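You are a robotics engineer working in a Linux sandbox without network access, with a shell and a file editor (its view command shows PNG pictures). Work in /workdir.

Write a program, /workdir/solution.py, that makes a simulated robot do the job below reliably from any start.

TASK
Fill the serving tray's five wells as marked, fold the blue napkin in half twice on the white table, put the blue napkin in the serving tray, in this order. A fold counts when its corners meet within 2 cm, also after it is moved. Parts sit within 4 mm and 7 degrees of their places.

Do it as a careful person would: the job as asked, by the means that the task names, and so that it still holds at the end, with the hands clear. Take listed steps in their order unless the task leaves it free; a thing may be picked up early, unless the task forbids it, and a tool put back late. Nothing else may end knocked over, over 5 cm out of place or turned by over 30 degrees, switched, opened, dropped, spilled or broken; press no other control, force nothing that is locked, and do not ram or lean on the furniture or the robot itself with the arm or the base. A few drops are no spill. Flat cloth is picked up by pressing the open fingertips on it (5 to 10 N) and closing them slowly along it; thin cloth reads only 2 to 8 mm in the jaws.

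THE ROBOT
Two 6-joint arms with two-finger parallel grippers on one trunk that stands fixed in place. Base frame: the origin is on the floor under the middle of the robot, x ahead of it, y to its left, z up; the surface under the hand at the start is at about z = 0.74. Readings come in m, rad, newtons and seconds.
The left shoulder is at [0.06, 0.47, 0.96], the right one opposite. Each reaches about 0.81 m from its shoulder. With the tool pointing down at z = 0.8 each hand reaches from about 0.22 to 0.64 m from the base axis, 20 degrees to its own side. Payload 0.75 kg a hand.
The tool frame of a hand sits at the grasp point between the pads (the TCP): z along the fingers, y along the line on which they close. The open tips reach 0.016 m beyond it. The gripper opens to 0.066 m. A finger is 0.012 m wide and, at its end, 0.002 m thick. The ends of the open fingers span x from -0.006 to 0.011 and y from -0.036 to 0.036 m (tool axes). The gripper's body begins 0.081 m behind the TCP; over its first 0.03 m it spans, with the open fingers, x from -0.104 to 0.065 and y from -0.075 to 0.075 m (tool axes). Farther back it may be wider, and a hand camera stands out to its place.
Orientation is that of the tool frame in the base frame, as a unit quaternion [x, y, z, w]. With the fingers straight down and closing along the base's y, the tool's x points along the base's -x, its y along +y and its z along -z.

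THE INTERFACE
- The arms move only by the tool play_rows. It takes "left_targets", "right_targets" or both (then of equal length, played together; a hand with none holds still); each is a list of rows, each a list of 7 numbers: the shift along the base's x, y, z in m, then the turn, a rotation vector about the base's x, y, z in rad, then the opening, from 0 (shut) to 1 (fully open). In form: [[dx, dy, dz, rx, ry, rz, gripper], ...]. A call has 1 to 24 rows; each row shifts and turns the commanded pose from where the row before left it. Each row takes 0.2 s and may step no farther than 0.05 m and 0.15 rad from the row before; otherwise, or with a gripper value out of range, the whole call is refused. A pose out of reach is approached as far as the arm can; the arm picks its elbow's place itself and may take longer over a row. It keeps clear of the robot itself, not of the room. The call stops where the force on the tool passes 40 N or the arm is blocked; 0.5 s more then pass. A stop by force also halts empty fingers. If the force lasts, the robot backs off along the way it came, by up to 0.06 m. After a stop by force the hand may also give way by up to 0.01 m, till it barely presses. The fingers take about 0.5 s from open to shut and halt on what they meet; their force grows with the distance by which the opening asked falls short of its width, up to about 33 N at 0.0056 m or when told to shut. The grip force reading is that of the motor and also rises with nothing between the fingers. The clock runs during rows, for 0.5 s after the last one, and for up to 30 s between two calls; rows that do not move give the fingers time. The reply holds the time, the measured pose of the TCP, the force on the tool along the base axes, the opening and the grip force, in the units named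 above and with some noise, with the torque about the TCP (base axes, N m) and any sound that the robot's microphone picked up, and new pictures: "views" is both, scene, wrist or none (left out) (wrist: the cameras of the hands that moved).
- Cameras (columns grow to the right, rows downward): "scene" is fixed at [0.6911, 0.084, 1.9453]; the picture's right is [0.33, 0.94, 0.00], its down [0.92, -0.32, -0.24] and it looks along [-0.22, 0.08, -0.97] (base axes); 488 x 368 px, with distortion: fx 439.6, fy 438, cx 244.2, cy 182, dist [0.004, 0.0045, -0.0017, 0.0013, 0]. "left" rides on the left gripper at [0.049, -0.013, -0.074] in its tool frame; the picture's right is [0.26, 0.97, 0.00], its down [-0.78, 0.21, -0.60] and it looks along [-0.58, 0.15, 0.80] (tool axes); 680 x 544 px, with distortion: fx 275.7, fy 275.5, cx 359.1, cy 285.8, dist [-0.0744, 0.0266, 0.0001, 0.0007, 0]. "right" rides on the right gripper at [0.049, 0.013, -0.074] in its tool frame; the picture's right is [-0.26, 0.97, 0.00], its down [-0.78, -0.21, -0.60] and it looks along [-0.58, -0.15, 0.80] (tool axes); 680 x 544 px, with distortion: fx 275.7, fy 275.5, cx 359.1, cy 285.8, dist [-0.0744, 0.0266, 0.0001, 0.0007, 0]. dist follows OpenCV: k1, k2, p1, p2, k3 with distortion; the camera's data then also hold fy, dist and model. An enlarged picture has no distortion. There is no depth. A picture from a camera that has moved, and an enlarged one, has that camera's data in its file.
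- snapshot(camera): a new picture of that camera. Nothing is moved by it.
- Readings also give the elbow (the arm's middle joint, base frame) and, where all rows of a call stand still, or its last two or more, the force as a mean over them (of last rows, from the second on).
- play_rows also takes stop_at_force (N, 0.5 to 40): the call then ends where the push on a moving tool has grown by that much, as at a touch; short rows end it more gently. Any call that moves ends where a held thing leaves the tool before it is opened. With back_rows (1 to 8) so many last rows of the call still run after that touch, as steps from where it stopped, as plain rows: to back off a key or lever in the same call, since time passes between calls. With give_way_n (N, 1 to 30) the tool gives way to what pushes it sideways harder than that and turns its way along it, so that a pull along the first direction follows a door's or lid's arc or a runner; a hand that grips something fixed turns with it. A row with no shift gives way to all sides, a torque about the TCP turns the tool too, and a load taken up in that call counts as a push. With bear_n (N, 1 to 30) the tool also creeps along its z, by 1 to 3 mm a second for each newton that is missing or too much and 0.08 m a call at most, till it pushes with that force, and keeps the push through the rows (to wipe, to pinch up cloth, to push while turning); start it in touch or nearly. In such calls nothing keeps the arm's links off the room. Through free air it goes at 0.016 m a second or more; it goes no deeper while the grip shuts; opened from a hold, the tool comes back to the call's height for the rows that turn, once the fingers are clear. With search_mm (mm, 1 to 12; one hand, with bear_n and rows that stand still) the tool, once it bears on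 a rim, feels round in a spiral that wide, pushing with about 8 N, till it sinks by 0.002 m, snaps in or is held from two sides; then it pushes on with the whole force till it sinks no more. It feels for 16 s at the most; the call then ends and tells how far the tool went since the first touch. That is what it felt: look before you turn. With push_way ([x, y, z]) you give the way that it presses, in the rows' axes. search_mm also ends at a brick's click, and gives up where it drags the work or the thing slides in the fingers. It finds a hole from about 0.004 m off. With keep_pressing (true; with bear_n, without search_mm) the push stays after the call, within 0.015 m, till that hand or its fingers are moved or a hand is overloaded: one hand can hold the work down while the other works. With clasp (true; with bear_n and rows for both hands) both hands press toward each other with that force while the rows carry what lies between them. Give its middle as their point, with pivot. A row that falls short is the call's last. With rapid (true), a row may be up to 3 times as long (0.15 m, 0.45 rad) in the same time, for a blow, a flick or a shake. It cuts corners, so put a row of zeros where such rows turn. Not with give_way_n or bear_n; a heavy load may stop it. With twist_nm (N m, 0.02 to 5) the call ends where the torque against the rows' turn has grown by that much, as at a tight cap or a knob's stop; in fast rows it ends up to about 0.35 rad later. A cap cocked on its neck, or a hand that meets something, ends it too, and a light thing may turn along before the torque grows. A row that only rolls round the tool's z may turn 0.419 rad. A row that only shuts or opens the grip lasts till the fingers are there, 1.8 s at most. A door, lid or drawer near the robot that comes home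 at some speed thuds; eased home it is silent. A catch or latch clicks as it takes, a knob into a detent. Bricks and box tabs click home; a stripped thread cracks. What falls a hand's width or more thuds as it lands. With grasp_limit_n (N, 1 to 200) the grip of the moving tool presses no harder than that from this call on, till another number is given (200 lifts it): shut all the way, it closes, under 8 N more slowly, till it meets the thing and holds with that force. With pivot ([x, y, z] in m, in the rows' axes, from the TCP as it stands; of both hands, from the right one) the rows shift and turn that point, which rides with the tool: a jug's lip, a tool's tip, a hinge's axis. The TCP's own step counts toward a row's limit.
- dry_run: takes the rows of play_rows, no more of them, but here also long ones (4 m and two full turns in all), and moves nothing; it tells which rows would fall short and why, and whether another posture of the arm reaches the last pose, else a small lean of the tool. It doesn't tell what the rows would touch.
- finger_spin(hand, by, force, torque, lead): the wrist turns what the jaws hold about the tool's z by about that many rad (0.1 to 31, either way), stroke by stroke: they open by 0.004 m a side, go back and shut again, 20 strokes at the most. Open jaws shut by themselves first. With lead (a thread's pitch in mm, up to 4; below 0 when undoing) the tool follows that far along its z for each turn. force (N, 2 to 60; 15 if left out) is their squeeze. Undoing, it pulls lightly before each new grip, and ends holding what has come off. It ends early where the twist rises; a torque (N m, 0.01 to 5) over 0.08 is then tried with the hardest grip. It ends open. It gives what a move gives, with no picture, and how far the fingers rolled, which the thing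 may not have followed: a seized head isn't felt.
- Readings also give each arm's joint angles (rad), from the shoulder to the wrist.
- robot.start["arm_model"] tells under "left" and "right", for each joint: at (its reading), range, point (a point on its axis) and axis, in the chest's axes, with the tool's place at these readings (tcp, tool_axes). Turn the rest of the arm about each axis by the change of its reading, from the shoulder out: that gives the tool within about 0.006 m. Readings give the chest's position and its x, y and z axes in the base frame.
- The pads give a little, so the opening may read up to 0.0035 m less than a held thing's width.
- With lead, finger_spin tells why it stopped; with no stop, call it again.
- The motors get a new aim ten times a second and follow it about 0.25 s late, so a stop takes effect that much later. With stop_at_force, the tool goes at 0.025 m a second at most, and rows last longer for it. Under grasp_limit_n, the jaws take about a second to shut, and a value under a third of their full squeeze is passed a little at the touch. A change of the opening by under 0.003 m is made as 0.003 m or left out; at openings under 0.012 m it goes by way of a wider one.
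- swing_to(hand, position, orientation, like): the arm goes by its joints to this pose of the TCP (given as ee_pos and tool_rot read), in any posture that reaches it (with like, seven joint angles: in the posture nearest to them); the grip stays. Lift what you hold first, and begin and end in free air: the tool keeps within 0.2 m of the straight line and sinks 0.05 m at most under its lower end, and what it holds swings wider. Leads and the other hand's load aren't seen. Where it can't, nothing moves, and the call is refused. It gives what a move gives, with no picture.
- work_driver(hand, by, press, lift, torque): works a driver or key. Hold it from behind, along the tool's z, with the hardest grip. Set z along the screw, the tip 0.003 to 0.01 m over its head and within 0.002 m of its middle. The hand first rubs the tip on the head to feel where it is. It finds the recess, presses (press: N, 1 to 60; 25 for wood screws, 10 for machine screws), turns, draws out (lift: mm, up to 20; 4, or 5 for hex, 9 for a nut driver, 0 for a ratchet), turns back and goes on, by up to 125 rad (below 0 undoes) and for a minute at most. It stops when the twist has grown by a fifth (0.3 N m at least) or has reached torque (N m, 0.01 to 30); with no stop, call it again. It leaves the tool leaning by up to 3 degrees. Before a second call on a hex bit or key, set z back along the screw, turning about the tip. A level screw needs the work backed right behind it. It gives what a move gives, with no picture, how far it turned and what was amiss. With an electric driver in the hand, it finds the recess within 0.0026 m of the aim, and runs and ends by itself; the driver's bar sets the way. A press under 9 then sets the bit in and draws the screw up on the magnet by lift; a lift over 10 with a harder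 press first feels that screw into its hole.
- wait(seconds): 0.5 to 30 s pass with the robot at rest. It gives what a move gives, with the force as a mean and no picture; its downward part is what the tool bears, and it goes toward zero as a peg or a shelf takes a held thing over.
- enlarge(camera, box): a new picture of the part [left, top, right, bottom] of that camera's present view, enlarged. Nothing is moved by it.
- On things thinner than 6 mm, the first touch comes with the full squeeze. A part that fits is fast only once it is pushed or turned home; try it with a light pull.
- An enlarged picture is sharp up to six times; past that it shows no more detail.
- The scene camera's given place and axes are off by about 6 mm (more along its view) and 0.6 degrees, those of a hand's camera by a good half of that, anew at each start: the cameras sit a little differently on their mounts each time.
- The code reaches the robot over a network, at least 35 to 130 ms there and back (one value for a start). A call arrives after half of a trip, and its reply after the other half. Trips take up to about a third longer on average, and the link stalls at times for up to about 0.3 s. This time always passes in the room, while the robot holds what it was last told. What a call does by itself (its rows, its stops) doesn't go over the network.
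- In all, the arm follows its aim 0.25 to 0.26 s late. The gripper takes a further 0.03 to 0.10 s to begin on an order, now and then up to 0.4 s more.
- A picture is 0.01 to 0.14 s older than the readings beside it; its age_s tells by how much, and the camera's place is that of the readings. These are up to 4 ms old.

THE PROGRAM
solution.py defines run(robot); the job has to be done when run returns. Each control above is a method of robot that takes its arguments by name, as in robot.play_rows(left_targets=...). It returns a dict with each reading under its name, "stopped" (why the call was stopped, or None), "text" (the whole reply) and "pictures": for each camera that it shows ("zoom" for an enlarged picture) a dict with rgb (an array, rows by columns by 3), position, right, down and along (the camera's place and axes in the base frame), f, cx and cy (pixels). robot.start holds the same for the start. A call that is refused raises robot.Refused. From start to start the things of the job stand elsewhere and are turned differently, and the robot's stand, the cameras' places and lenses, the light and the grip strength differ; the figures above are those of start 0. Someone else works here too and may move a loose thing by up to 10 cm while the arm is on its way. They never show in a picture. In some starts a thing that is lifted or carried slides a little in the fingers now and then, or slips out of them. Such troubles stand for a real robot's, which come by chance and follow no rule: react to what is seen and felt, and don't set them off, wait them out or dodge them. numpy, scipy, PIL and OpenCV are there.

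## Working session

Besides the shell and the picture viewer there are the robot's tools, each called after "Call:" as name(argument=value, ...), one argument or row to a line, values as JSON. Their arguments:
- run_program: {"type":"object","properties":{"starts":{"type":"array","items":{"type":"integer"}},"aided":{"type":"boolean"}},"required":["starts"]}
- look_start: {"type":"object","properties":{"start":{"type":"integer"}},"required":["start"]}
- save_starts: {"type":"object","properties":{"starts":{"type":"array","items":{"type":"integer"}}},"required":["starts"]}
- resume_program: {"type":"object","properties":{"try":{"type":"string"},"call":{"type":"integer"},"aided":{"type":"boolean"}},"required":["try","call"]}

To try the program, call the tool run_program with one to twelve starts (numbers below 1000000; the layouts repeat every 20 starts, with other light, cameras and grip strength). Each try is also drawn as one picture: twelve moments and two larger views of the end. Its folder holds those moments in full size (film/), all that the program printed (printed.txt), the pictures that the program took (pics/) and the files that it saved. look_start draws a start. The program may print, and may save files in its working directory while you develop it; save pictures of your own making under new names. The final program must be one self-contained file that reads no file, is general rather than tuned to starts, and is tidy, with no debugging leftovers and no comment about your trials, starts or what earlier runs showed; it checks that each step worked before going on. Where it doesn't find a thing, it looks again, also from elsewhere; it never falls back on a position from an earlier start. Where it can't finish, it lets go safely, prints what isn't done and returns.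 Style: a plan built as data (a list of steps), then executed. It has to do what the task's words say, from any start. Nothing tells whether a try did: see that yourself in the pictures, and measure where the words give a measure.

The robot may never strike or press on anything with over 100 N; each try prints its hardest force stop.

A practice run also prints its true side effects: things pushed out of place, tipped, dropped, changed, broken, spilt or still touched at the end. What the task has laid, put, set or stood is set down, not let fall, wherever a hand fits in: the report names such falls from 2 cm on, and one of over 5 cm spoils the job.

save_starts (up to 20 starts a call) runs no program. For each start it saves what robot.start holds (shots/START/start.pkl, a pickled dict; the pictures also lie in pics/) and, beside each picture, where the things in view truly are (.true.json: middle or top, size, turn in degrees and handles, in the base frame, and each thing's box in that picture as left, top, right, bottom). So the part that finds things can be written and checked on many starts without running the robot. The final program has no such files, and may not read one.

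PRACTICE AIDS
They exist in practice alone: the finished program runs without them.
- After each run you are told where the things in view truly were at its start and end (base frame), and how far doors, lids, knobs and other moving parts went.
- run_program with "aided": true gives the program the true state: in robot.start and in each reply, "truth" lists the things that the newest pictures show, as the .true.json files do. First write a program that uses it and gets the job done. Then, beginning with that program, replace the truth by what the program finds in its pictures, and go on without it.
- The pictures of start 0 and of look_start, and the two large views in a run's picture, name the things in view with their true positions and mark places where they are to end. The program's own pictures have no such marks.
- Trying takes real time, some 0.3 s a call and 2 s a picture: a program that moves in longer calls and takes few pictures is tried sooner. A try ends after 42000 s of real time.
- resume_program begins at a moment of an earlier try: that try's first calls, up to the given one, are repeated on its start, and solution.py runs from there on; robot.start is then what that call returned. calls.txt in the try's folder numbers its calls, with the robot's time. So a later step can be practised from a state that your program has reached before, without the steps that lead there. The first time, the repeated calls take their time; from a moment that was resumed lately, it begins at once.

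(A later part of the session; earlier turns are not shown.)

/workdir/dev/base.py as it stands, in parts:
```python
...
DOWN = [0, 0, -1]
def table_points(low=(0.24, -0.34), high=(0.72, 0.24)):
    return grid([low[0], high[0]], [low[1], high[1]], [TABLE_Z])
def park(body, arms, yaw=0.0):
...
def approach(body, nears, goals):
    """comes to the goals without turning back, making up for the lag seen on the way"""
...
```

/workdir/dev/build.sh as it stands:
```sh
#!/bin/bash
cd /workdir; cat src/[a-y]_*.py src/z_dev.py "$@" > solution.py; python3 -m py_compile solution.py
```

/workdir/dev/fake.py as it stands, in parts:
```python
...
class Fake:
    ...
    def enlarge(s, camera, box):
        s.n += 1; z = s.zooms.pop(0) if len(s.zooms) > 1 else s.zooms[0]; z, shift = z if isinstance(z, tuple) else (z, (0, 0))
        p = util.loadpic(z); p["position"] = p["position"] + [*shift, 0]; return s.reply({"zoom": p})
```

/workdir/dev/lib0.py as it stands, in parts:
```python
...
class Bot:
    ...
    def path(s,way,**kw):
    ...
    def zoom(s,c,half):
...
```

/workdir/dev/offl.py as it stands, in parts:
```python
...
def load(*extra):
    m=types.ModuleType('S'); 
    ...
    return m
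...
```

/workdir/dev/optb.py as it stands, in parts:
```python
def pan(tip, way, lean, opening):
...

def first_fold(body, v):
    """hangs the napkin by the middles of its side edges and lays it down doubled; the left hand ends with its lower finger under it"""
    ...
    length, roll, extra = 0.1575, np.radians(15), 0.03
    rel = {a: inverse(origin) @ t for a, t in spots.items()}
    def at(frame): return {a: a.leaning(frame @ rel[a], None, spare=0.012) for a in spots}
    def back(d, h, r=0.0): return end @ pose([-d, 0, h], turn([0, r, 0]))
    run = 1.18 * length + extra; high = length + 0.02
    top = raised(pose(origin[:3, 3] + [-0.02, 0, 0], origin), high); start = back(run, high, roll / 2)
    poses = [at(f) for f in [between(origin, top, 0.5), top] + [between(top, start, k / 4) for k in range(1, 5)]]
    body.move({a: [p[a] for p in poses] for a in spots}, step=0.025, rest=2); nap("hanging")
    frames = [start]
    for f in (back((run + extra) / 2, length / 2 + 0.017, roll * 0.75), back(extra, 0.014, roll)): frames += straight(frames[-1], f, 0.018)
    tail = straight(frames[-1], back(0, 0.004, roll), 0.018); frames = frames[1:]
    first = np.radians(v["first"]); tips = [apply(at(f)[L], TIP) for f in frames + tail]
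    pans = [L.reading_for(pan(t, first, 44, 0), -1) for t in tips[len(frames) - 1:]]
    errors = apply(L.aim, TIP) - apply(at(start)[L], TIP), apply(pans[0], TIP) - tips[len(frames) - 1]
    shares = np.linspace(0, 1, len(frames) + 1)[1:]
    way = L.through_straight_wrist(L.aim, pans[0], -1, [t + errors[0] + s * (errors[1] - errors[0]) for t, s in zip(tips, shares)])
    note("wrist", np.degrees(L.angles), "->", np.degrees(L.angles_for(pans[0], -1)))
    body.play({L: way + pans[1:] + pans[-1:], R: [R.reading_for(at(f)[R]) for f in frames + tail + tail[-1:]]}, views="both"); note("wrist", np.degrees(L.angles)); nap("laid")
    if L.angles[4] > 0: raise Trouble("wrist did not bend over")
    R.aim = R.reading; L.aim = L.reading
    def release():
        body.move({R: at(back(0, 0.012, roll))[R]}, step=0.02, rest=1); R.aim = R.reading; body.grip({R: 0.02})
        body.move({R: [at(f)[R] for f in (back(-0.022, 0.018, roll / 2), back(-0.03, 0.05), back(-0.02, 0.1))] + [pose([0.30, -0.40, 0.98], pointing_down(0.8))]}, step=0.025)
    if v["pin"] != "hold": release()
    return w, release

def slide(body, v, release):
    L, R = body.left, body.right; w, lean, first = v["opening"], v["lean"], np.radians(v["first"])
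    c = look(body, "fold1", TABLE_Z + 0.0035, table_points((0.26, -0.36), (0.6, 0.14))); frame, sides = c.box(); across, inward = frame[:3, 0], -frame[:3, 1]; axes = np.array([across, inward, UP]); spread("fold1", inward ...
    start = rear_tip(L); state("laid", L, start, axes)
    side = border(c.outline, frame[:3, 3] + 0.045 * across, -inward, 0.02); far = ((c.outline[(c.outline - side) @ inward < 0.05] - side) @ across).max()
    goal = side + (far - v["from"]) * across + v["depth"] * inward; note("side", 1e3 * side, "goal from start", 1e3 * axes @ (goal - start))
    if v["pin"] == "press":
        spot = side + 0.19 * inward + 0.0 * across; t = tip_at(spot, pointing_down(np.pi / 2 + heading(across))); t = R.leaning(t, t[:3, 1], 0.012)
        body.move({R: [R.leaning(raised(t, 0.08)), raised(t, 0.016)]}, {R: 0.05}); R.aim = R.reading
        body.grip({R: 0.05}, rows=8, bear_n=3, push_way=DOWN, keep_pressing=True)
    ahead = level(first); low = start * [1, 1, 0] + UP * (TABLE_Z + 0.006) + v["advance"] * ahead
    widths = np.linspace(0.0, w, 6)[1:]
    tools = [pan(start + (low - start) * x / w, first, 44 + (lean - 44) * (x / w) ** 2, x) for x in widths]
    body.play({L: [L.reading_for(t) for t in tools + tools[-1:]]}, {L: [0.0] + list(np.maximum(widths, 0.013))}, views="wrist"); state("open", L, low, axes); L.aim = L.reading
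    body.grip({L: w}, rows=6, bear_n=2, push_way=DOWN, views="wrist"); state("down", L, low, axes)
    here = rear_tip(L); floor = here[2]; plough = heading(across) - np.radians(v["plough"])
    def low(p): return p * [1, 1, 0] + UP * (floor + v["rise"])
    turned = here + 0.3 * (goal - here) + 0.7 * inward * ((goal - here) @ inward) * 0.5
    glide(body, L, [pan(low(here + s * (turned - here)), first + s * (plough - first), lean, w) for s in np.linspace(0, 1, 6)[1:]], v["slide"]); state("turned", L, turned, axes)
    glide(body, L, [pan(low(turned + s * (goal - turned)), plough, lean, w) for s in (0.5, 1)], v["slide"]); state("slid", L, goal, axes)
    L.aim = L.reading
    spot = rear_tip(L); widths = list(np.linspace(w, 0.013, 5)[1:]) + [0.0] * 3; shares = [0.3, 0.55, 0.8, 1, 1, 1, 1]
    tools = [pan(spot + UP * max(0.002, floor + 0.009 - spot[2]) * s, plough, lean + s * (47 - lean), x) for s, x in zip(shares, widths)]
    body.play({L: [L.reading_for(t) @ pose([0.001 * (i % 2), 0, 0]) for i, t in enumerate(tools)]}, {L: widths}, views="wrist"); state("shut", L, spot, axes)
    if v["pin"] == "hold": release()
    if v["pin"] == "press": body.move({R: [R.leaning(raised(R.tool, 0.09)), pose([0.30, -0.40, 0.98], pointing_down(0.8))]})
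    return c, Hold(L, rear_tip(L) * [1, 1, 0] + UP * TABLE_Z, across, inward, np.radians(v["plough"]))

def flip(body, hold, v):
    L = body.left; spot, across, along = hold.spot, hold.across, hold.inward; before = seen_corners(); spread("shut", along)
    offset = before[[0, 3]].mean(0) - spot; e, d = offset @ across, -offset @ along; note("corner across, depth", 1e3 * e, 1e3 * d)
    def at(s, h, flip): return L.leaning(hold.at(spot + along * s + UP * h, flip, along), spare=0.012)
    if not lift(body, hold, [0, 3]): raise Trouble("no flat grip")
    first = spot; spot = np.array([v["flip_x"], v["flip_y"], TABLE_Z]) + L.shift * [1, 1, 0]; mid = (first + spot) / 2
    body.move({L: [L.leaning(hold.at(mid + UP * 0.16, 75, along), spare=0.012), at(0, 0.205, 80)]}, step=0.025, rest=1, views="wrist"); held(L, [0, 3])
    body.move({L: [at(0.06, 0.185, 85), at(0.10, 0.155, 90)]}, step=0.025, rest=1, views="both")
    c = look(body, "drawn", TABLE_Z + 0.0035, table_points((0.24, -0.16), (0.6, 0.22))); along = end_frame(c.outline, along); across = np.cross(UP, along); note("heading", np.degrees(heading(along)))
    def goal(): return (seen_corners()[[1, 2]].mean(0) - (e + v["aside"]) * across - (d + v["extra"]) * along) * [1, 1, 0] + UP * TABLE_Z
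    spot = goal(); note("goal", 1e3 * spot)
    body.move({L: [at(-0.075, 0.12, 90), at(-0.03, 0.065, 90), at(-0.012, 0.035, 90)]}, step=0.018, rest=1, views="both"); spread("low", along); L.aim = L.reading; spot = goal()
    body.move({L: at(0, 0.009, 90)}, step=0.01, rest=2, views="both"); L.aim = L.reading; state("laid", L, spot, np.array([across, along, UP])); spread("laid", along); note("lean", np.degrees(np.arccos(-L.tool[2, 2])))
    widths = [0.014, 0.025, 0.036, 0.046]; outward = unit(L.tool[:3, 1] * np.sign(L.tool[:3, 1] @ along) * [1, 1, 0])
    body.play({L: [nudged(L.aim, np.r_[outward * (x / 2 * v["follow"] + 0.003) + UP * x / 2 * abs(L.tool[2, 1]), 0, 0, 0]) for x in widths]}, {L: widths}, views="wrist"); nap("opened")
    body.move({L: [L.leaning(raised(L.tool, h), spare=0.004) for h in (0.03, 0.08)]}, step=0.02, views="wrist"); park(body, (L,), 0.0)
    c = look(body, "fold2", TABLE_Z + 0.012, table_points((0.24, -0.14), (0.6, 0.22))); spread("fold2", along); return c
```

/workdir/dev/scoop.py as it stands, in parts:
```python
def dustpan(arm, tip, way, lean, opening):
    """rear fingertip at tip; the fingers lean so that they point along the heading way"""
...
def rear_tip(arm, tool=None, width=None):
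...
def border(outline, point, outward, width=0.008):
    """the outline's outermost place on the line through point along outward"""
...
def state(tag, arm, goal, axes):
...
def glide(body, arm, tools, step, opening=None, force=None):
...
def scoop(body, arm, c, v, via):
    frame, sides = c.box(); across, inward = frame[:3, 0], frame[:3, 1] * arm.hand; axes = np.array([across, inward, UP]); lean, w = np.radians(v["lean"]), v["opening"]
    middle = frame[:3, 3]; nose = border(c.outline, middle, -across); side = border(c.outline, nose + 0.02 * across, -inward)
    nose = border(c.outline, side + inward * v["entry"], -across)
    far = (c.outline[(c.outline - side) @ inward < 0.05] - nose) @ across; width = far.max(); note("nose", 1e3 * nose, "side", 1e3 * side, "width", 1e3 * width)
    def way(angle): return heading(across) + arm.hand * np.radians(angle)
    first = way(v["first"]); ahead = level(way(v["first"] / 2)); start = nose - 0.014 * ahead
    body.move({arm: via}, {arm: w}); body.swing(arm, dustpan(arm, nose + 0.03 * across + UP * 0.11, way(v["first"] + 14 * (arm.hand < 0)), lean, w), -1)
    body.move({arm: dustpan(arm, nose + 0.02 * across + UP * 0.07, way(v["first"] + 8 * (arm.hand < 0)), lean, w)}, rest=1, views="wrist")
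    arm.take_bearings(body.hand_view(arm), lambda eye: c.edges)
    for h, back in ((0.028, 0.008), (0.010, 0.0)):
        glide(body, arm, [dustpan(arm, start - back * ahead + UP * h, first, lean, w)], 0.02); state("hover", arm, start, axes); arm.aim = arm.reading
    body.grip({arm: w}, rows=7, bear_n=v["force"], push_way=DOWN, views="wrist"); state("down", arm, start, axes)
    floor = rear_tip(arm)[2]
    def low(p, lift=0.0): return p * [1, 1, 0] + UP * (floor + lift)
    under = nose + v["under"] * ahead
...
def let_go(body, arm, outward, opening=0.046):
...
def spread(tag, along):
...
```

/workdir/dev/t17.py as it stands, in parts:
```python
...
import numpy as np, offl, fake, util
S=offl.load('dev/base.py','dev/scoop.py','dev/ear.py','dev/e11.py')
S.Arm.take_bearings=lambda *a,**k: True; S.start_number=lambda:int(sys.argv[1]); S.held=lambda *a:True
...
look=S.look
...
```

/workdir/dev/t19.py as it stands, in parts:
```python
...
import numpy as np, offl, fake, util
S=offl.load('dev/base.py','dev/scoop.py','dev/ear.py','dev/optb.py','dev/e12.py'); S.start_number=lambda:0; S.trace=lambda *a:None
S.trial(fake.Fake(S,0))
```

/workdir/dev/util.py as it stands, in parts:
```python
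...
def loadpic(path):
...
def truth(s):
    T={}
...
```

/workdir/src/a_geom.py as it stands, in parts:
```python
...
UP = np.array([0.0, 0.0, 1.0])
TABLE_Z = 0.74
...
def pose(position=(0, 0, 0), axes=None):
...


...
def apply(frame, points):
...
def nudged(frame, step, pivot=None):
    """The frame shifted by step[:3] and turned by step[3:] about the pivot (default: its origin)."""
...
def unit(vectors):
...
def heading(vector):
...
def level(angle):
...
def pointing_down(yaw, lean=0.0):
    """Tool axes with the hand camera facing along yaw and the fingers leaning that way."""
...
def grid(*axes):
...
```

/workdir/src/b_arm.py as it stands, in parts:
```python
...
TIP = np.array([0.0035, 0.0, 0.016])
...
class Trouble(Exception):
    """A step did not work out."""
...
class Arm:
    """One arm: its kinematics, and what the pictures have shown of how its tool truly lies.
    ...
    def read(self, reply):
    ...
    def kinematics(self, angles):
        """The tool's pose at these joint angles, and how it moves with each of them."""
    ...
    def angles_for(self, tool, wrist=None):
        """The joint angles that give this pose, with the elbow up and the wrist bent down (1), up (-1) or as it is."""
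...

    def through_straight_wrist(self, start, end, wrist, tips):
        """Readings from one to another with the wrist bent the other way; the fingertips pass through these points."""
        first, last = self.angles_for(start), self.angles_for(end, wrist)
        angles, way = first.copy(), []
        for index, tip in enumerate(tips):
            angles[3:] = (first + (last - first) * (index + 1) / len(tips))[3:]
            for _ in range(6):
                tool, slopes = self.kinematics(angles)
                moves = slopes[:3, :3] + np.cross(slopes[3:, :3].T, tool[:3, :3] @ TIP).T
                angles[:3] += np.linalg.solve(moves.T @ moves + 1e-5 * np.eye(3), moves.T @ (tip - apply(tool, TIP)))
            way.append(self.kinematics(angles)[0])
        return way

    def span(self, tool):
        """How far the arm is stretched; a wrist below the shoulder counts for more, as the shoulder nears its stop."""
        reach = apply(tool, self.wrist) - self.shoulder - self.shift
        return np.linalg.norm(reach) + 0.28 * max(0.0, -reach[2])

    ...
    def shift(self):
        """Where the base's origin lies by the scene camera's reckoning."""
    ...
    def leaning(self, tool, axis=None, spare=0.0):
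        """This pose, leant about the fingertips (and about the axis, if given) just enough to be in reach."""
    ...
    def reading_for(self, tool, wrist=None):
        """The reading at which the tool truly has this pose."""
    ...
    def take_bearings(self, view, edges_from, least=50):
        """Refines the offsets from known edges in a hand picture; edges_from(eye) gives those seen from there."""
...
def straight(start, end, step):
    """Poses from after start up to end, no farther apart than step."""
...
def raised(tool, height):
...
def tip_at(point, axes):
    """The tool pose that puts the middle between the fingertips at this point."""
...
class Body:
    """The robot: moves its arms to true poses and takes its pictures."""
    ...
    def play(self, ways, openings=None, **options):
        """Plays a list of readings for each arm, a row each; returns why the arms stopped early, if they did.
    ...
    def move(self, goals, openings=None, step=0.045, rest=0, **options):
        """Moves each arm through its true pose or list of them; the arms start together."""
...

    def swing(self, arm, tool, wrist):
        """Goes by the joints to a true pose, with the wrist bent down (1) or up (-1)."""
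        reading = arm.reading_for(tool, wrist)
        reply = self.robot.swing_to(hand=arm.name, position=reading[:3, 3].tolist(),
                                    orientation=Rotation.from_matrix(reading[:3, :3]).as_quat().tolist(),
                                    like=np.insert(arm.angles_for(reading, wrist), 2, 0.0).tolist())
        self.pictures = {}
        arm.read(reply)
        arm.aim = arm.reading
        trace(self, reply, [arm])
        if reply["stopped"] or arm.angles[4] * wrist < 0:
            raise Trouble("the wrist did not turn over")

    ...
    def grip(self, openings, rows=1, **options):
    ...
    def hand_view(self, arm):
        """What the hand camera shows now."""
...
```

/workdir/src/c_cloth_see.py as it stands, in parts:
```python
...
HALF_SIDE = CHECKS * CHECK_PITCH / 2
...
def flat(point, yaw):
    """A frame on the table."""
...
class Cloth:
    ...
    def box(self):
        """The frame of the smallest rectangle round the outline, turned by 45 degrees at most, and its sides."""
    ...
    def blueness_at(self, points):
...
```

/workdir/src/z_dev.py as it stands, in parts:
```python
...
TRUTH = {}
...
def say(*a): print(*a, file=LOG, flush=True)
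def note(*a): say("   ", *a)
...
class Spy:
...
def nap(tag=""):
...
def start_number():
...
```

```bash
cd /workdir && python3 - <<'EOF'
import re
s=open('src/b_arm.py').read()
a=s.index('    def through_straight_wrist'); b=s.index('    def span(self, tool)')
s=s[:a]+'''    def wrist_way(self, angles, wrist_angles, tips):
        """Readings that take the fingertips through these points while the wrist's joints turn evenly to these angles."""
        angles, way = angles.copy(), []
        for tip, wrist in zip(tips, np.linspace(angles[3:], wrist_angles, len(tips) + 1)[1:]):
            angles[3:] = wrist
            for _ in range(6):
                tool, slopes = self.kinematics(angles)
                moves = slopes[:3, :3] + np.cross(slopes[3:, :3].T, tool[:3, :3] @ TIP).T
                angles[:3] += np.linalg.solve(moves.T @ moves + 1e-5 * np.eye(3), moves.T @ (tip - apply(tool, TIP)))
            way.append(self.kinematics(angles)[0])
        return way

'''+s[b:]
s=s.replace('''    def swing(self, arm, tool, wrist):
        """Goes by the joints to a true pose, with the wrist bent down (1) or up (-1)."""
        reading = arm.reading_for(tool, wrist)
''','''    def swing(self, arm, reading, wrist):
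        """Goes by the joints to a reading, with the wrist bent down (1) or up (-1)."""
''')
open('src/b_arm.py','w').write(s)
s=open('dev/scoop.py').read()
s=s.replace('body.swing(arm, dustpan(arm, nose + 0.03 * across + UP * 0.11, way(v["first"] + 14 * (arm.hand < 0)), lean, w), -1)','body.swing(arm, arm.reading_for(dustpan(arm, nose + 0.03 * across + UP * 0.11, way(v["first"] + 14 * (arm.hand < 0)), lean, w), -1), -1)')
open('dev/scoop.py','w').write(s)
s=open('dev/optb.py').read()
a=s.index('    frames = [start]'); b=s.index('    if L.angles[4] > 0: raise')
s=s[:a]+'''    frames = [start]
    for f in (back((run + extra) / 2, length / 2 + 0.017, roll * 0.75), back(extra, 0.014, roll), back(0, 0.004, roll)): frames += straight(frames[-1], f, 0.018)
    first = np.radians(v["first"]); frames = frames[1:]; tips = np.array([apply(at(f)[L], TIP) for f in frames]); cross = v["cross"]
    last = L.reading_for(pan(tips[-1], first, 44, 0), -1); wrist = L.angles_for(last, -1)[3:]
    errors = apply(L.aim, TIP) - apply(at(start)[L], TIP), apply(last, TIP) - tips[-1]
    tips = tips + np.linspace(*errors, len(tips)); rights = [R.reading_for(at(f)[R]) for f in frames]
    note("wrist", np.degrees(L.angles), "->", np.degrees(wrist))
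    here = [apply(L.aim, TIP)] * (10 - cross)
    way = L.wrist_way(L.angles_for(L.aim), [wrist[0], 0.2, wrist[2]], here + list(tips[:cross]))
    body.play({L: way + way[-1:], R: [R.aim] * len(here) + rights[:cross]}, views="wrist"); note("wrist", np.degrees(L.angles))
    tip = apply(way[-1], TIP); angles = L.angles_for(way[-1], 1)
    over = L.wrist_way(angles, [wrist[0], -0.2, wrist[2]], [tip] * 2)[-1]
    body.swing(L, over, -1); note("wrist", np.degrees(L.angles), 1e3 * (apply(L.reading, TIP) - tip)); nap("swung")
    way = L.wrist_way(L.angles_for(over, -1), wrist, tips[cross:])
    body.play({L: way + way[-1:], R: rights[cross:]}, views="both"); note("wrist", np.degrees(L.angles)); nap("laid")
'''+s[b:]
s=s.replace("    return w, release","    return c, w, release")
open('dev/optb.py','w').write(s)
EOF
cat > dev/ear2.py <<'EOF'
def find_ear(opened, weave, stack):
    """The frame of the turned-back corner: at its tip, x along its folded edge toward the closed corner; and how well it matches."""
    own = grid(np.arange(0.006, 0.13, 0.004), np.arange(0.004, 0.1, 0.004))
    own = own[own[:, 1] < 0.095 - 0.7 * own[:, 0]]
    pattern = opened.blueness_at(apply(weave.frame, weave.at(own[:, 1] + 0.003, HALF_SIDE - own[:, 0])))
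    pattern = unit(pattern - pattern.mean())
    frame, sides = stack.box()
    root = apply(frame, [-sides[0] / 2, sides[1] / 2 - 0.008, 0])
    options = grid(np.radians(np.arange(30, 88, 1.0)), np.arange(0.156, 0.205, 0.003), np.radians(np.arange(-16, 16.1, 2)))
    ways = heading(-frame[:3, 1]) + options[:, 0]
    tips = root[:2] + options[:, 1:2] * np.c_[np.cos(ways), np.sin(ways)]
    back = -np.c_[np.cos(ways + options[:, 2]), np.sin(ways + options[:, 2])]
    points = tips[:, None] + own[:, :1] * back[:, None] + own[:, 1:] * (back[:, ::-1] * [-1, 1])[:, None]
    seen = np.concatenate([stack.blueness_at(part) for part in np.array_split(points, 8)])
    scores = unit(seen - seen.mean(1, keepdims=True)) @ pattern
    best = scores.argmax(); note("ear", np.degrees(options[best, [0, 2]]), 1e3 * options[best, 1], round(scores[best], 2), round(scores[np.linalg.norm(tips - tips[best], axis=1) > 0.025].max(), 2))
    return flat(tips[best], heading(back[best])), root, scores[best]

def fix_ear(body, opened, weave, stack, v):
    L = body.left; frame, sides = stack.box(); across, along = frame[:3, 0], -frame[:3, 1]
    ear, root, score = find_ear(opened, weave, stack); inward = ear[:3, 1]; w = v["ear_opening"]; yaw = heading(-ear[:3, 0])
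    if score < 0.6: raise Trouble("no ear seen")
    nose = apply(ear, [v["ear_from"], 0, 0]); first = nose + inward * (w / 2 - v["ear_out"]); last = nose + inward * v["ear_end"]
    def tool(point, yaw):
        t = tip_at(point, pointing_down(yaw)); return L.leaning(t, t[:3, 1], 0.012)
    body.move({L: [pose([0.40, 0.25, 0.96], pointing_down(-0.3)), tool(first + UP * 0.09, yaw)]}, {L: w}, rest=1, views="wrist")
    L.take_bearings(body.hand_view(L), lambda eye: stack.edges); force = v["ear_force"]; axes = np.array([-ear[:3, 0], inward, UP])
    for attempt in range(2):
        approach(body, {L: [tool(first + UP * 0.055, yaw), tool(first + UP * 0.038, yaw)]}, {L: tool(first + UP * 0.018, yaw)}); L.aim = L.reading
        body.grip({L: w}, rows=7, bear_n=force, push_way=DOWN, views="wrist"); note("ear touched", 1e3 * axes @ (apply(L.tool, TIP) - first))
        widths = list(np.linspace(w, 0.013, 7)[1:]) + [0.0] * 3
        body.play({L: [nudged(L.aim, np.r_[(last - first + UP * v["ear_up"]) * (1 - x / w), 0, 0, 0]) @ pose([0.001 * (i % 2), 0, 0]) for i, x in enumerate(widths)]}, {L: widths}, views="wrist", **(dict(bear_n=force, push_way=DOWN) if v["ear_bear"] or attempt else {}))
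        note("ear shut", 1e3 * axes @ (apply(L.tool, TIP) - last), round(1e3 * L.width, 1)); spread("ear shut", along); L.aim = L.reading
        body.move({L: tool(last + UP * 0.04 + 0.004 * inward, yaw)}, step=0.015, rest=1, views="both"); note("ear up", round(1e3 * L.width, 1)); spread("ear up", along)
        if L.width > 0.001: break
        body.grip({L: w}); force += 1
    else: raise Trouble("ear not caught")
    near = border(stack.outline, root + 0.15 * along + 0.03 * across, -across); side = border(stack.outline, near + 0.02 * across, along)
    goal = side - (v["ear_from"] + 0.002) * along + (v["ear_in"] - 0.02) * across; apex = root + 0.008 * across + 0.004 * along
    ends = [(heading(p - apex), np.linalg.norm(p - apex)) for p in (last, goal)]; note("ear arc", np.degrees([e[0] for e in ends]), 1e3 * np.array([e[1] for e in ends]))
    def arc(s, h):
        angle, radius = np.array(ends[0]) + s * np.subtract(ends[1], ends[0])
        return tool(apex + level(angle) * np.sqrt(radius ** 2 - (h - 0.02) ** 2) + UP * h, yaw + s * (heading(along) - yaw))
    H = v["ear_high"]
    body.move({L: [arc(0.15, 0.6 * H + 0.02), arc(0.33, H), arc(0.5, H)]}, step=0.02, views="both")
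    body.move({L: [arc(0.67, 0.95 * H), arc(0.85, 0.5 * H + 0.018), arc(0.96, 0.026), arc(1, 0.02)]}, step=0.015, rest=1, views="both"); L.aim = L.reading
    note("ear laid", 1e3 * (apply(L.tool, TIP) - goal) @ np.array([along, across, UP]).T); spread("ear laid", along)
    let_go(body, L, -across, 0.036); park(body, (L,), 0.0)
    c = look(body, "square", TABLE_Z + 0.008, table_points((0.24, -0.14), (0.6, 0.22))); spread("square", along); return c
EOF
cat > dev/e13.py <<'EOF'
STARTS = [1, 2, 3, 5, 7, 8, 9, 10, 11, 12, 15, 19]
def trial(robot):
    s = start_number(); body = Body(Spy(robot)); k = STARTS.index(s)
    v = {"inset": (0.024, 0.030)[k % 2], "beta": (0, 15)[k // 6], "x": 0.364, "y": 0.045, "first": -42, "cross": (0, 6)[k // 3 % 2], "pin": ("none", "hold", "none")[k % 3],
         "opening": 0.055, "lean": 57, "from": 0.045, "depth": (0.021, 0.025)[k % 2], "advance": (0.004, 0.004, 0.012)[k % 3], "plough": 50, "rise": (0.001, 0.005)[k // 2 % 2], "slide": 0.008,
         "flip_x": 0.47, "flip_y": 0.14, "aside": 0.003, "extra": -0.009, "follow": 1.0,
         "ear_opening": 0.040, "ear_from": 0.024, "ear_force": 1.5, "ear_bear": k % 2, "ear_up": 0.0, **({"ear_out": 0.008, "ear_end": -0.004}, {"ear_out": 0.012, "ear_end": 0.008})[k // 2 % 2], "ear_high": 0.065, "ear_in": 0.012}
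    say("VARIANT", v)
    opened, weave, release = first_fold(body, v)
    strip, hold = slide(body, v, release)
    c = flip(body, hold, v)
    fix_ear(body, opened, weave, c, v)
EOF
cat dev/t17.py; cat dev/offl.py; ls runs/023_start2/pics | grep zoom
```

```text
import sys; sys.path.insert(0,'dev')
import numpy as np, offl, fake, util
S=offl.load('dev/base.py','dev/scoop.py','dev/ear.py','dev/e11.py')
S.Arm.take_bearings=lambda *a,**k: True; S.start_number=lambda:int(sys.argv[1]); S.held=lambda *a:True
Z='runs/022_start0/pics/'
import glob; z=sorted(glob.glob(Z+'*zoom.png'))
f=fake.Fake(S,0,[z[0],z[1],z[2],sorted(glob.glob('runs/022_start0/pics/*zoom.png'))[3]])
S.TRUTH['blue napkin']=util.truth(0)['blue napkin']
look=S.look
def look2(body,tag,*a):
    c=look(body,tag,*a); T=S.TRUTH['blue napkin']
    if tag=='fold1': T['own_corners']=[[.53,.134,.741],[.53,-.229,.741],[.53,-.238,.741],[.53,.126,.741]]
    if tag=='drawn': T['own_corners']=[[.53,.015,.741],[.53,-.229,.9],[.53,-.238,.9],[.53,.005,.741]]
    return c
S.look=look2; S.trace=lambda b,r,p: print(f.n,round(r['t'],1),[(a.name,(1e3*S.rear_tip(a)).round(),np.degrees(a.angles).round()) for a in p])
S.say=lambda *a:None if a[0] in('AT','SPREAD') or 'NAPKIN' in a[0] else print(*a)
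S.trial(f)
"""offline harness: loads src + extras, builds arms from a saved start"""
import sys, glob, types, pickle
sys.path.insert(0,'/workdir/dev')
def load(*extra):
    m=types.ModuleType('S'); 
    for f in sorted(glob.glob('/workdir/src/[a-z]_*.py'))+list(extra): exec(compile(open(f).read(),f,'exec'),m.__dict__)
    return m
def start(s): return pickle.load(open(f'/workdir/shots/{s}/start.pkl','rb'))
002_zoom.json
002_zoom.png
018_zoom.json
018_zoom.png
044_zoom.json
044_zoom.png
065_zoom.json
065_zoom.png
072_zoom.json
072_zoom.png
084_zoom.json
084_zoom.png
```

```bash
cd /workdir && python3 - <<'EOF'
s=open('dev/fake.py').read()
s=s.replace('''        p = util.loadpic(z); p["position"] = p["position"] + [*shift, 0]; return''','''        p = util.loadpic(z)
        if len(shift) > 2:
            m = np.array([1, -1, 1]); p = {**p, "position": p["position"] * m, "right": -m * p["right"], "down": m * p["down"], "along": m * p["along"], "rgb": p["rgb"][:, ::-1].copy(), "cx": p["rgb"].shape[1] - 1 - p["cx"]}
        p["position"] = p["position"] + [*shift[:2], 0]; return''')
open('dev/fake.py','w').write(s)
EOF
cat > dev/t20.py <<'EOF'
import sys; sys.path.insert(0,'dev')
import numpy as np, offl, fake, util, glob
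S=offl.load('dev/base.py','dev/scoop.py','dev/ear2.py','dev/optb.py','dev/e13.py')
S.Arm.take_bearings=lambda *a,**k: True; S.start_number=lambda:int(sys.argv[1]); S.held=lambda *a:True
z=sorted(glob.glob('runs/023_start2/pics/*zoom.png'))
f=fake.Fake(S,2,[z[0],(z[1],(0,-0.05)),(z[2],(0,0.0,1)),(z[3],(0,0.09,1))])
S.TRUTH['blue napkin']=util.truth(2)['blue napkin']
look=S.look
def look2(body,tag,*a):
    c=look(body,tag,*a); T=S.TRUTH['blue napkin']
    if tag=='fold1': T['own_corners']=[[.53,.074,.741],[.53,-.289,.741],[.53,-.298,.741],[.53,.066,.741]]
    if tag=='drawn': T['own_corners']=[[.53,.015,.9],[.51,-0.06,.741],[.51,-.07,.741],[.53,.005,.9]]
    return c
S.look=look2; S.trace=lambda b,r,p: print(f.n,round(r['t'],1),[(a.name,(1e3*S.rear_tip(a)).round(),np.degrees(a.angles).round()) for a in p])
S.say=lambda *a:None if a[0] in('AT','SPREAD') or 'NAPKIN' in a[0] else print(*a)
fe=S.find_ear; S.find_ear=lambda *a: fe(*a)[:2]+(1,)
S.trial(f)
EOF
python3 dev/t20.py 1 2>&1 | cut -c1-230
```

```text
VARIANT {'inset': 0.024, 'beta': 0, 'x': 0.364, 'y': 0.045, 'first': -42, 'cross': 0, 'pin': 'none', 'opening': 0.055, 'lean': 57, 'from': 0.045, 'depth': 0.021, 'advance': 0.004, 'plough': 50, 'rise': 0.001, 'slide': 0.008, 'flip
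1 2.9 [('left', array([214., 540., 984.]), array([-27., -29., 129.,  -0.,  80., -72.])), ('right', array([ 261., -526.,  984.]), array([ -9., -33., 132.,  -0.,  82., -55.]))]
    seen [442.6 -86.7] -4.4 [378.7 374.4] 1.009 36
    truth map residual [-0.2  1.   0.6 -1.  -0.5  0.6  0.2 -0.7]
3 6.2 [('left', array([424.,  71., 821.]), array([ 46.,  50.,  54.,  -0.,  77., -47.])), ('right', array([ 454., -253.,  821.]), array([ 31.,  25.,  98.,  -0.,  56., -56.]))]
4 7.9 [('left', array([422.,  73., 754.]), array([ 46.,  56.,  56.,  -0.,  69., -47.])), ('right', array([ 451., -255.,  753.]), array([ 31.,  34., 100.,  -0.,  47., -56.]))]
    settle left [0. 0. 0.] [-0.  0. -0.]
    settle right [0. 0. 0.] [ 0. -0. -0.]
5 10.4 [('left', array([422.,  73., 742.]), array([ 46.,  57.,  56.,  -0.,  68., -47.])), ('right', array([ 451., -255.,  741.]), array([ 31.,  35., 100.,  -0.,  45., -56.]))]
    pressed left [-2.1  2.2 -0.3] [0.6 0.6 0. ]
    pressed right [-2.6 -1.6 -0.2] [-0.5  0.8  0. ]
6 13.9 [('left', array([444.,  73., 741.]), array([ 46.,  57.,  57.,  -0.,  68., -47.])), ('right', array([ 429., -255.,  741.]), array([ 31.,  35., 100.,  -0.,  45., -56.]))]
    closed left [-2.1  3.2 -0.5] [0.6 0.6 0. ] WIDTH 2.0
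    closed right [-2.7 -2.6 -0.5] [-0.5  0.8  0. ] WIDTH 2.0
7 15.2 [('left', array([444.,  73., 781.]), array([ 46.,  53.,  56.,  -0.,  72., -47.])), ('right', array([ 429., -255.,  781.]), array([ 31.,  30., 100.,  -0.,  51., -56.]))]
8 19.1 [('left', array([579.,  45., 919.]), array([ 41.,  46.,  49.,  -8.,  52., -45.])), ('right', array([ 581., -277.,  919.]), array([ 22.,  38.,  58.,  -3.,  78., -68.]))]
    wrist [ 41.4  45.8  49.2  -7.5  52.1 -44.6] -> [  44.5  -17.8 -120.1]
9 21.8 [('left', array([579.,  45., 918.]), array([  37.,   36.,   80.,   45.,   11., -120.])), ('right', array([ 581., -277.,  919.]), array([ 22.,  38.,  58.,  -3.,  78., -68.]))]
    wrist [  37.    35.6   80.1   44.5   11.5 -120.1]
10 23.8 [('left', array([579.,  45., 918.]), array([  42.,   36.,   87.,   44.,  -11., -120.]))]
    wrist [  42.1   35.7   86.8   44.5  -11.4 -120. ] [-0.  0. -0.]
11 27.7 [('left', array([363.,  45., 745.]), array([  60.,   38.,  113.,   44.,  -18., -120.])), ('right', array([ 365., -277.,  746.]), array([ 38.,  22., 128., -28.,  20., -26.]))]
    wrist [  59.9   37.5  112.8   44.5  -17.8 -120.1]
12 28.6 [('right', array([ 365., -277.,  754.]), array([ 38.,  21., 128., -27.,  21., -28.]))]
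13 29.3 [('right', array([ 373., -277.,  756.]), array([ 38.,  21., 128., -27.,  21., -28.]))]
14 32.6 [('right', array([ 305., -409.,  964.]), array([ 16., -18., 125.,  -0.,  74., -30.]))]
    seen [ 445.2 -113.4] 0.5 [190.  375.9] 0.504 18
    side [488.5  73.5 740. ] goal from start [118.   -5.8  -4.8]
16 34.3 [('left', array([366.,  43., 746.]), array([  61.,   39.,  115.,   29.,  -33., -105.]))]
17 36.0 [('left', array([366.,  43., 741.]), array([  61.,   40.,  115.,   29.,  -34., -104.]))]
18 37.7 [('left', array([400.,  49., 742.]), array([ 52.,  40., 113.,   5., -30., -93.]))]
19 40.8 [('left', array([481.,  52., 742.]), array([ 43.,  45., 100., -13., -22., -81.]))]
20 42.7 [('left', array([481.,  53., 749.]), array([ 44.,  44.,  98., -25., -10., -69.]))]
    corner across, depth 51.418215343116586 5.8389437362580185
21 44.0 [('left', array([472.,  62., 787.]), array([ 44.,  41., 110.,  -6., -34., -87.]))]
WARN call 22 {('left', 'singular'): np.float64(0.145)}
22 46.1 [('left', array([471.,  72., 840.]), array([ 44.,  36.,  78.,   0.,  46., -91.]))]
    bend [ 43.9  40.9 109.8  -5.9 -33.8 -86.8] [ 44.4  36.4  77.9   0.1  45.7 -90.5] [ 44.4  36.4  77.9   0.1  45.7 -90.5] 7
23 48.8 [('left', array([470., 141., 945.]), array([  49.,   15.,  101.,  -41.,   37., -100.]))]
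24 50.7 [('left', array([471.,  41., 895.]), array([  58.,   37.,   74.,  -43.,   54., -100.]))]
    seen [482.6  91.8] -24.2 [191.9 376.8] 0.506 18
    heading -89.43830823770382
    goal [457.8 -81.  740. ]
26 53.6 [('left', array([458., -68., 775.]), array([ 65.,  62.,  56., -61.,  46., -70.]))]
WARN call 27 {('left', 'table'): np.float64(0.048), ('left', 'joints'): np.float64(0.021)}
27 55.3 [('left', array([458., -80., 749.]), array([ 67.,  67.,  63., -96.,  43., -26.]))]
    lean 65.92663971800899
WARN call 28 {('left', 'span'): np.float64(0.012), ('left', 'joints'): np.float64(0.076), ('left', 'table'): np.float64(0.045)}
28 56.6 [('left', array([457., -87., 749.]), array([ 68.,  70.,  53., -89.,  44., -36.]))]
WARN call 29 {('left', 'span'): np.float64(0.005), ('left', 'joints'): np.float64(0.039), ('left', 'table'): np.float64(0.025)}
29 58.1 [('left', array([457., -87., 829.]), array([ 68.,  59.,  58., -83.,  44., -43.]))]
30 63.4 [('left', array([236., 537., 984.]), array([-27., -29., 129.,  -0.,  80., -27.]))]
    seen [543.1 222.1] -23.7 [180.8 189.7] 0.216 2
    ear [77. 10.] 198.00000000000003 0.94 0.57
32 66.9 [('left', array([618., 202., 830.]), array([24., 52., 49.,  1., 64., -3.]))]
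33 68.2 [('left', array([618., 202., 778.]), array([24., 57., 49.,  1., 60., -3.]))]
    lag left [0. 0. 0.] [-0. -0. -0.]
34 69.3 [('left', array([618., 202., 758.]), array([24., 59., 50.,  1., 58., -4.]))]
    arrived left [0. 0. 0.] [ 0.  0. -0.]
35 71.2 [('left', array([618., 202., 741.]), array([24., 61., 50.,  1., 56., -4.]))]
    ear touched [0. 0. 1.]
36 73.5 [('left', array([634., 233., 741.]), array([22., 61., 49.,  1., 56., -5.]))]
    ear shut [0. 0. 1.] 2.0
37 74.8 [('left', array([632., 230., 780.]), array([22., 57., 49.,  1., 60., -5.]))]
    ear up 2.0
    ear arc [ -36. -111.] [165.  146.5]
38 76.7 [('left', array([542., 188., 805.]), array([ 31.,  52.,  53.,  -0.,  75., -40.]))]
39 79.4 [('left', array([447., 195., 760.]), array([ 36.,  39.,  87.,  -0.,  53., -78.]))]
    ear laid [ 0.  0. 20.]
40 80.7 [('left', array([413., 210., 760.]), array([ 36.,  36.,  93.,  -0.,  50., -77.]))]
41 82.2 [('left', array([413., 210., 840.]), array([ 36.,  28.,  91.,  -0.,  62., -77.]))]
42 86.1 [('left', array([236., 542., 984.]), array([-27., -29., 129.,  -0.,  80., -27.]))]
    seen [543.  223.3] -23.7 [181.3 190.1] 0.217 2
```

```bash
cd /workdir && python3 - <<'EOF'
s=open('dev/optb.py').read()
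s=s.replace('''    L.aim = L.reading
    spot = rear_tip(L); widths = list(np.linspace(w, 0.013, 5)[1:])''','''    if v["grip"] != v["plough"]:
        more = np.radians(v["plough"] - v["grip"])
        glide(body, L, [pan(low(goal), plough + s * more, lean, w) for s in np.linspace(0, 1, 1 + abs(v["grip"] - v["plough"]) // 4)[1:]], 0.01); plough += more; state("round", L, goal, axes)
    L.aim = L.reading
    spot = rear_tip(L); widths = list(np.linspace(w, 0.013, 5)[1:])''')
s=s.replace('across, inward, np.radians(v["plough"]))','across, inward, np.radians(v["grip"]))')
open('dev/optb.py','w').write(s)
s=open('dev/e13.py').read()
s=s.replace('"plough": 50,','"plough": 50, "grip": (62, 74)[k // 6],').replace('"flip_y": 0.14','"flip_y": 0.148').replace('"beta": (0, 15)[k // 6]','"beta": (0, 15)[k % 4 == 3]')
open('dev/e13.py','w').write(s)
s=open('dev/t20.py').read()
s=s.replace("[.51,-0.06,.741],[.51,-.07,.741]","[.51,-0.015,.741],[.51,-.025,.741]")
open('dev/t20.py','w').write(s)
EOF
for s in 1 2 19; do python3 dev/t20.py $s 2>&1 | cut -c1-200 | grep -E "WARN|lean |^2[0-9] |Error|Trace" | grep -v VARIANT; done
```

```text
20 42.1 [('left', array([481.,  52., 742.]), array([ 39.,  46.,  98., -47., -26., -59.]))]
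21 44.0 [('left', array([481.,  53., 749.]), array([ 39.,  45.,  96., -70., -17., -36.]))]
22 46.1 [('left', array([472.,  62., 787.]), array([ 44.,  41., 110.,  -6., -34., -87.]))]
WARN call 23 {('left', 'singular'): np.float64(0.145)}
23 48.2 [('left', array([471.,  72., 840.]), array([ 44.,  36.,  78.,   0.,  46., -91.]))]
24 50.7 [('left', array([470., 149., 945.]), array([  44.,   16.,   94.,  -18.,   45., -123.]))]
25 52.6 [('left', array([471.,  49., 895.]), array([  54.,   38.,   66.,  -26.,   61., -116.]))]
27 55.1 [('left', array([458., -23., 775.]), array([  59.,   60.,   49.,  -28.,   59., -108.]))]
28 56.6 [('left', array([458., -35., 749.]), array([ 60.,  61.,  54., -34.,  49., -99.]))]
    lean 32.61684508086879
WARN call 29 {('left', 'span'): np.float64(0.009), ('left', 'joints'): np.float64(0.034)}
29 57.9 [('left', array([458., -39., 749.]), array([  62.,   67.,   40.,  -31.,   56., -103.]))]
WARN call 30 {('left', 'span'): np.float64(0.002)}
20 40.7 [('right', array([ 373., -271.,  756.]), array([ 39.,  21., 128., -26.,  22., -27.]))]
21 44.0 [('right', array([ 305., -409.,  964.]), array([ 16., -18., 125.,  -0.,  74., -30.]))]
22 46.1 [('left', array([472.,  58., 787.]), array([ 44.,  41., 109.,  -6., -33., -87.]))]
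WARN call 23 {('left', 'singular'): np.float64(0.138)}
23 48.2 [('left', array([471.,  68., 840.]), array([ 45.,  37.,  77.,   0.,  46., -90.]))]
24 50.7 [('left', array([470., 149., 945.]), array([  44.,   16.,   94.,  -18.,   45., -123.]))]
25 52.6 [('left', array([471.,  49., 895.]), array([  54.,   38.,   66.,  -26.,   61., -116.]))]
27 55.1 [('left', array([458., -19., 775.]), array([  59.,   59.,   50.,  -28.,   59., -108.]))]
28 56.6 [('left', array([458., -31., 749.]), array([  60.,   61.,   54.,  -33.,   50., -100.]))]
    lean 31.81144046587063
WARN call 29 {('left', 'span'): np.float64(0.009), ('left', 'joints'): np.float64(0.032)}
29 57.9 [('left', array([458., -35., 749.]), array([  61.,   67.,   40.,  -31.,   57., -104.]))]
WARN call 30 {('left', 'span'): np.float64(0.002)}
20 41.1 [('left', array([481.,  48., 746.]), array([ 35.,  48.,  92., -73., -33., -43.]))]
21 43.0 [('left', array([481.,  49., 749.]), array([ 36.,  47.,  91., -93., -26., -24.]))]
22 45.3 [('left', array([472.,  58., 787.]), array([ 44.,  41., 109.,  -6., -33., -87.]))]
WARN call 23 {('left', 'singular'): np.float64(0.137)}
23 47.4 [('left', array([472.,  68., 840.]), array([ 45.,  37.,  77.,   0.,  46., -90.]))]
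24 49.9 [('left', array([470., 149., 945.]), array([  40.,   20.,   84.,   -3.,   57., -137.]))]
25 51.8 [('left', array([471.,  49., 895.]), array([  51.,   43.,   53.,  -13.,   73., -126.]))]
27 54.3 [('left', array([458., -19., 775.]), array([  56.,   59.,   49.,  -16.,   59., -116.]))]
28 55.8 [('left', array([458., -31., 749.]), array([  57.,   60.,   51.,  -18.,   51., -112.]))]
    lean 23.24924192233061
WARN call 29 {('left', 'span'): np.float64(0.008), ('left', 'joints'): np.float64(0.035)}
29 57.1 [('left', array([458., -35., 749.]), array([  58.,   67.,   36.,  -17.,   59., -114.]))]
WARN call 30 {('left', 'span'): 0}
```

```bash
cd /workdir && python3 - <<'EOF'
s=open('dev/optb.py').read()
s=s.replace('''body.play({L: [nudged(L.aim, np.r_[outward * (x / 2 * v["follow"] + 0.003) + UP * x / 2 * abs(L.tool[2, 1]), 0, 0, 0]) for x in widths]}, {L: widths}, views="wrist")''','''tools = [L.leaning(nudged(L.tool, np.r_[outward * (x / 2 * v["follow"] + 0.003), 0, 0, 0]), spare=0.008) for x in widths]
    body.play({L: [L.reading_for(raised(t, x / 2 * abs(t[2, 1]))) for t, x in zip(tools, widths)]}, {L: widths}, views="wrist")''')
s=s.replace("for h in (0.03, 0.08)]}, step=0.02, views=\"wrist\"); park","for h in (0.03, 0.08)]}, step=0.02, views=\"wrist\"); park").replace("L.leaning(raised(L.tool, h), spare=0.004)","L.leaning(raised(L.tool, h), spare=0.008)")
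open('dev/optb.py','w').write(s)
EOF
for s in 1 19; do python3 dev/t20.py $s 2>&1 | cut -c1-200 | grep -E "WARN|lean |Error|Trace" | grep -v VARIANT; done; dev/build.sh dev/base.py dev/scoop.py dev/ear2.py dev/optb.py dev/e13.py
```

```text
WARN call 23 {('left', 'singular'): np.float64(0.145)}
    lean 32.61684508086879
WARN call 23 {('left', 'singular'): np.float64(0.137)}
    lean 23.24924192233061
```

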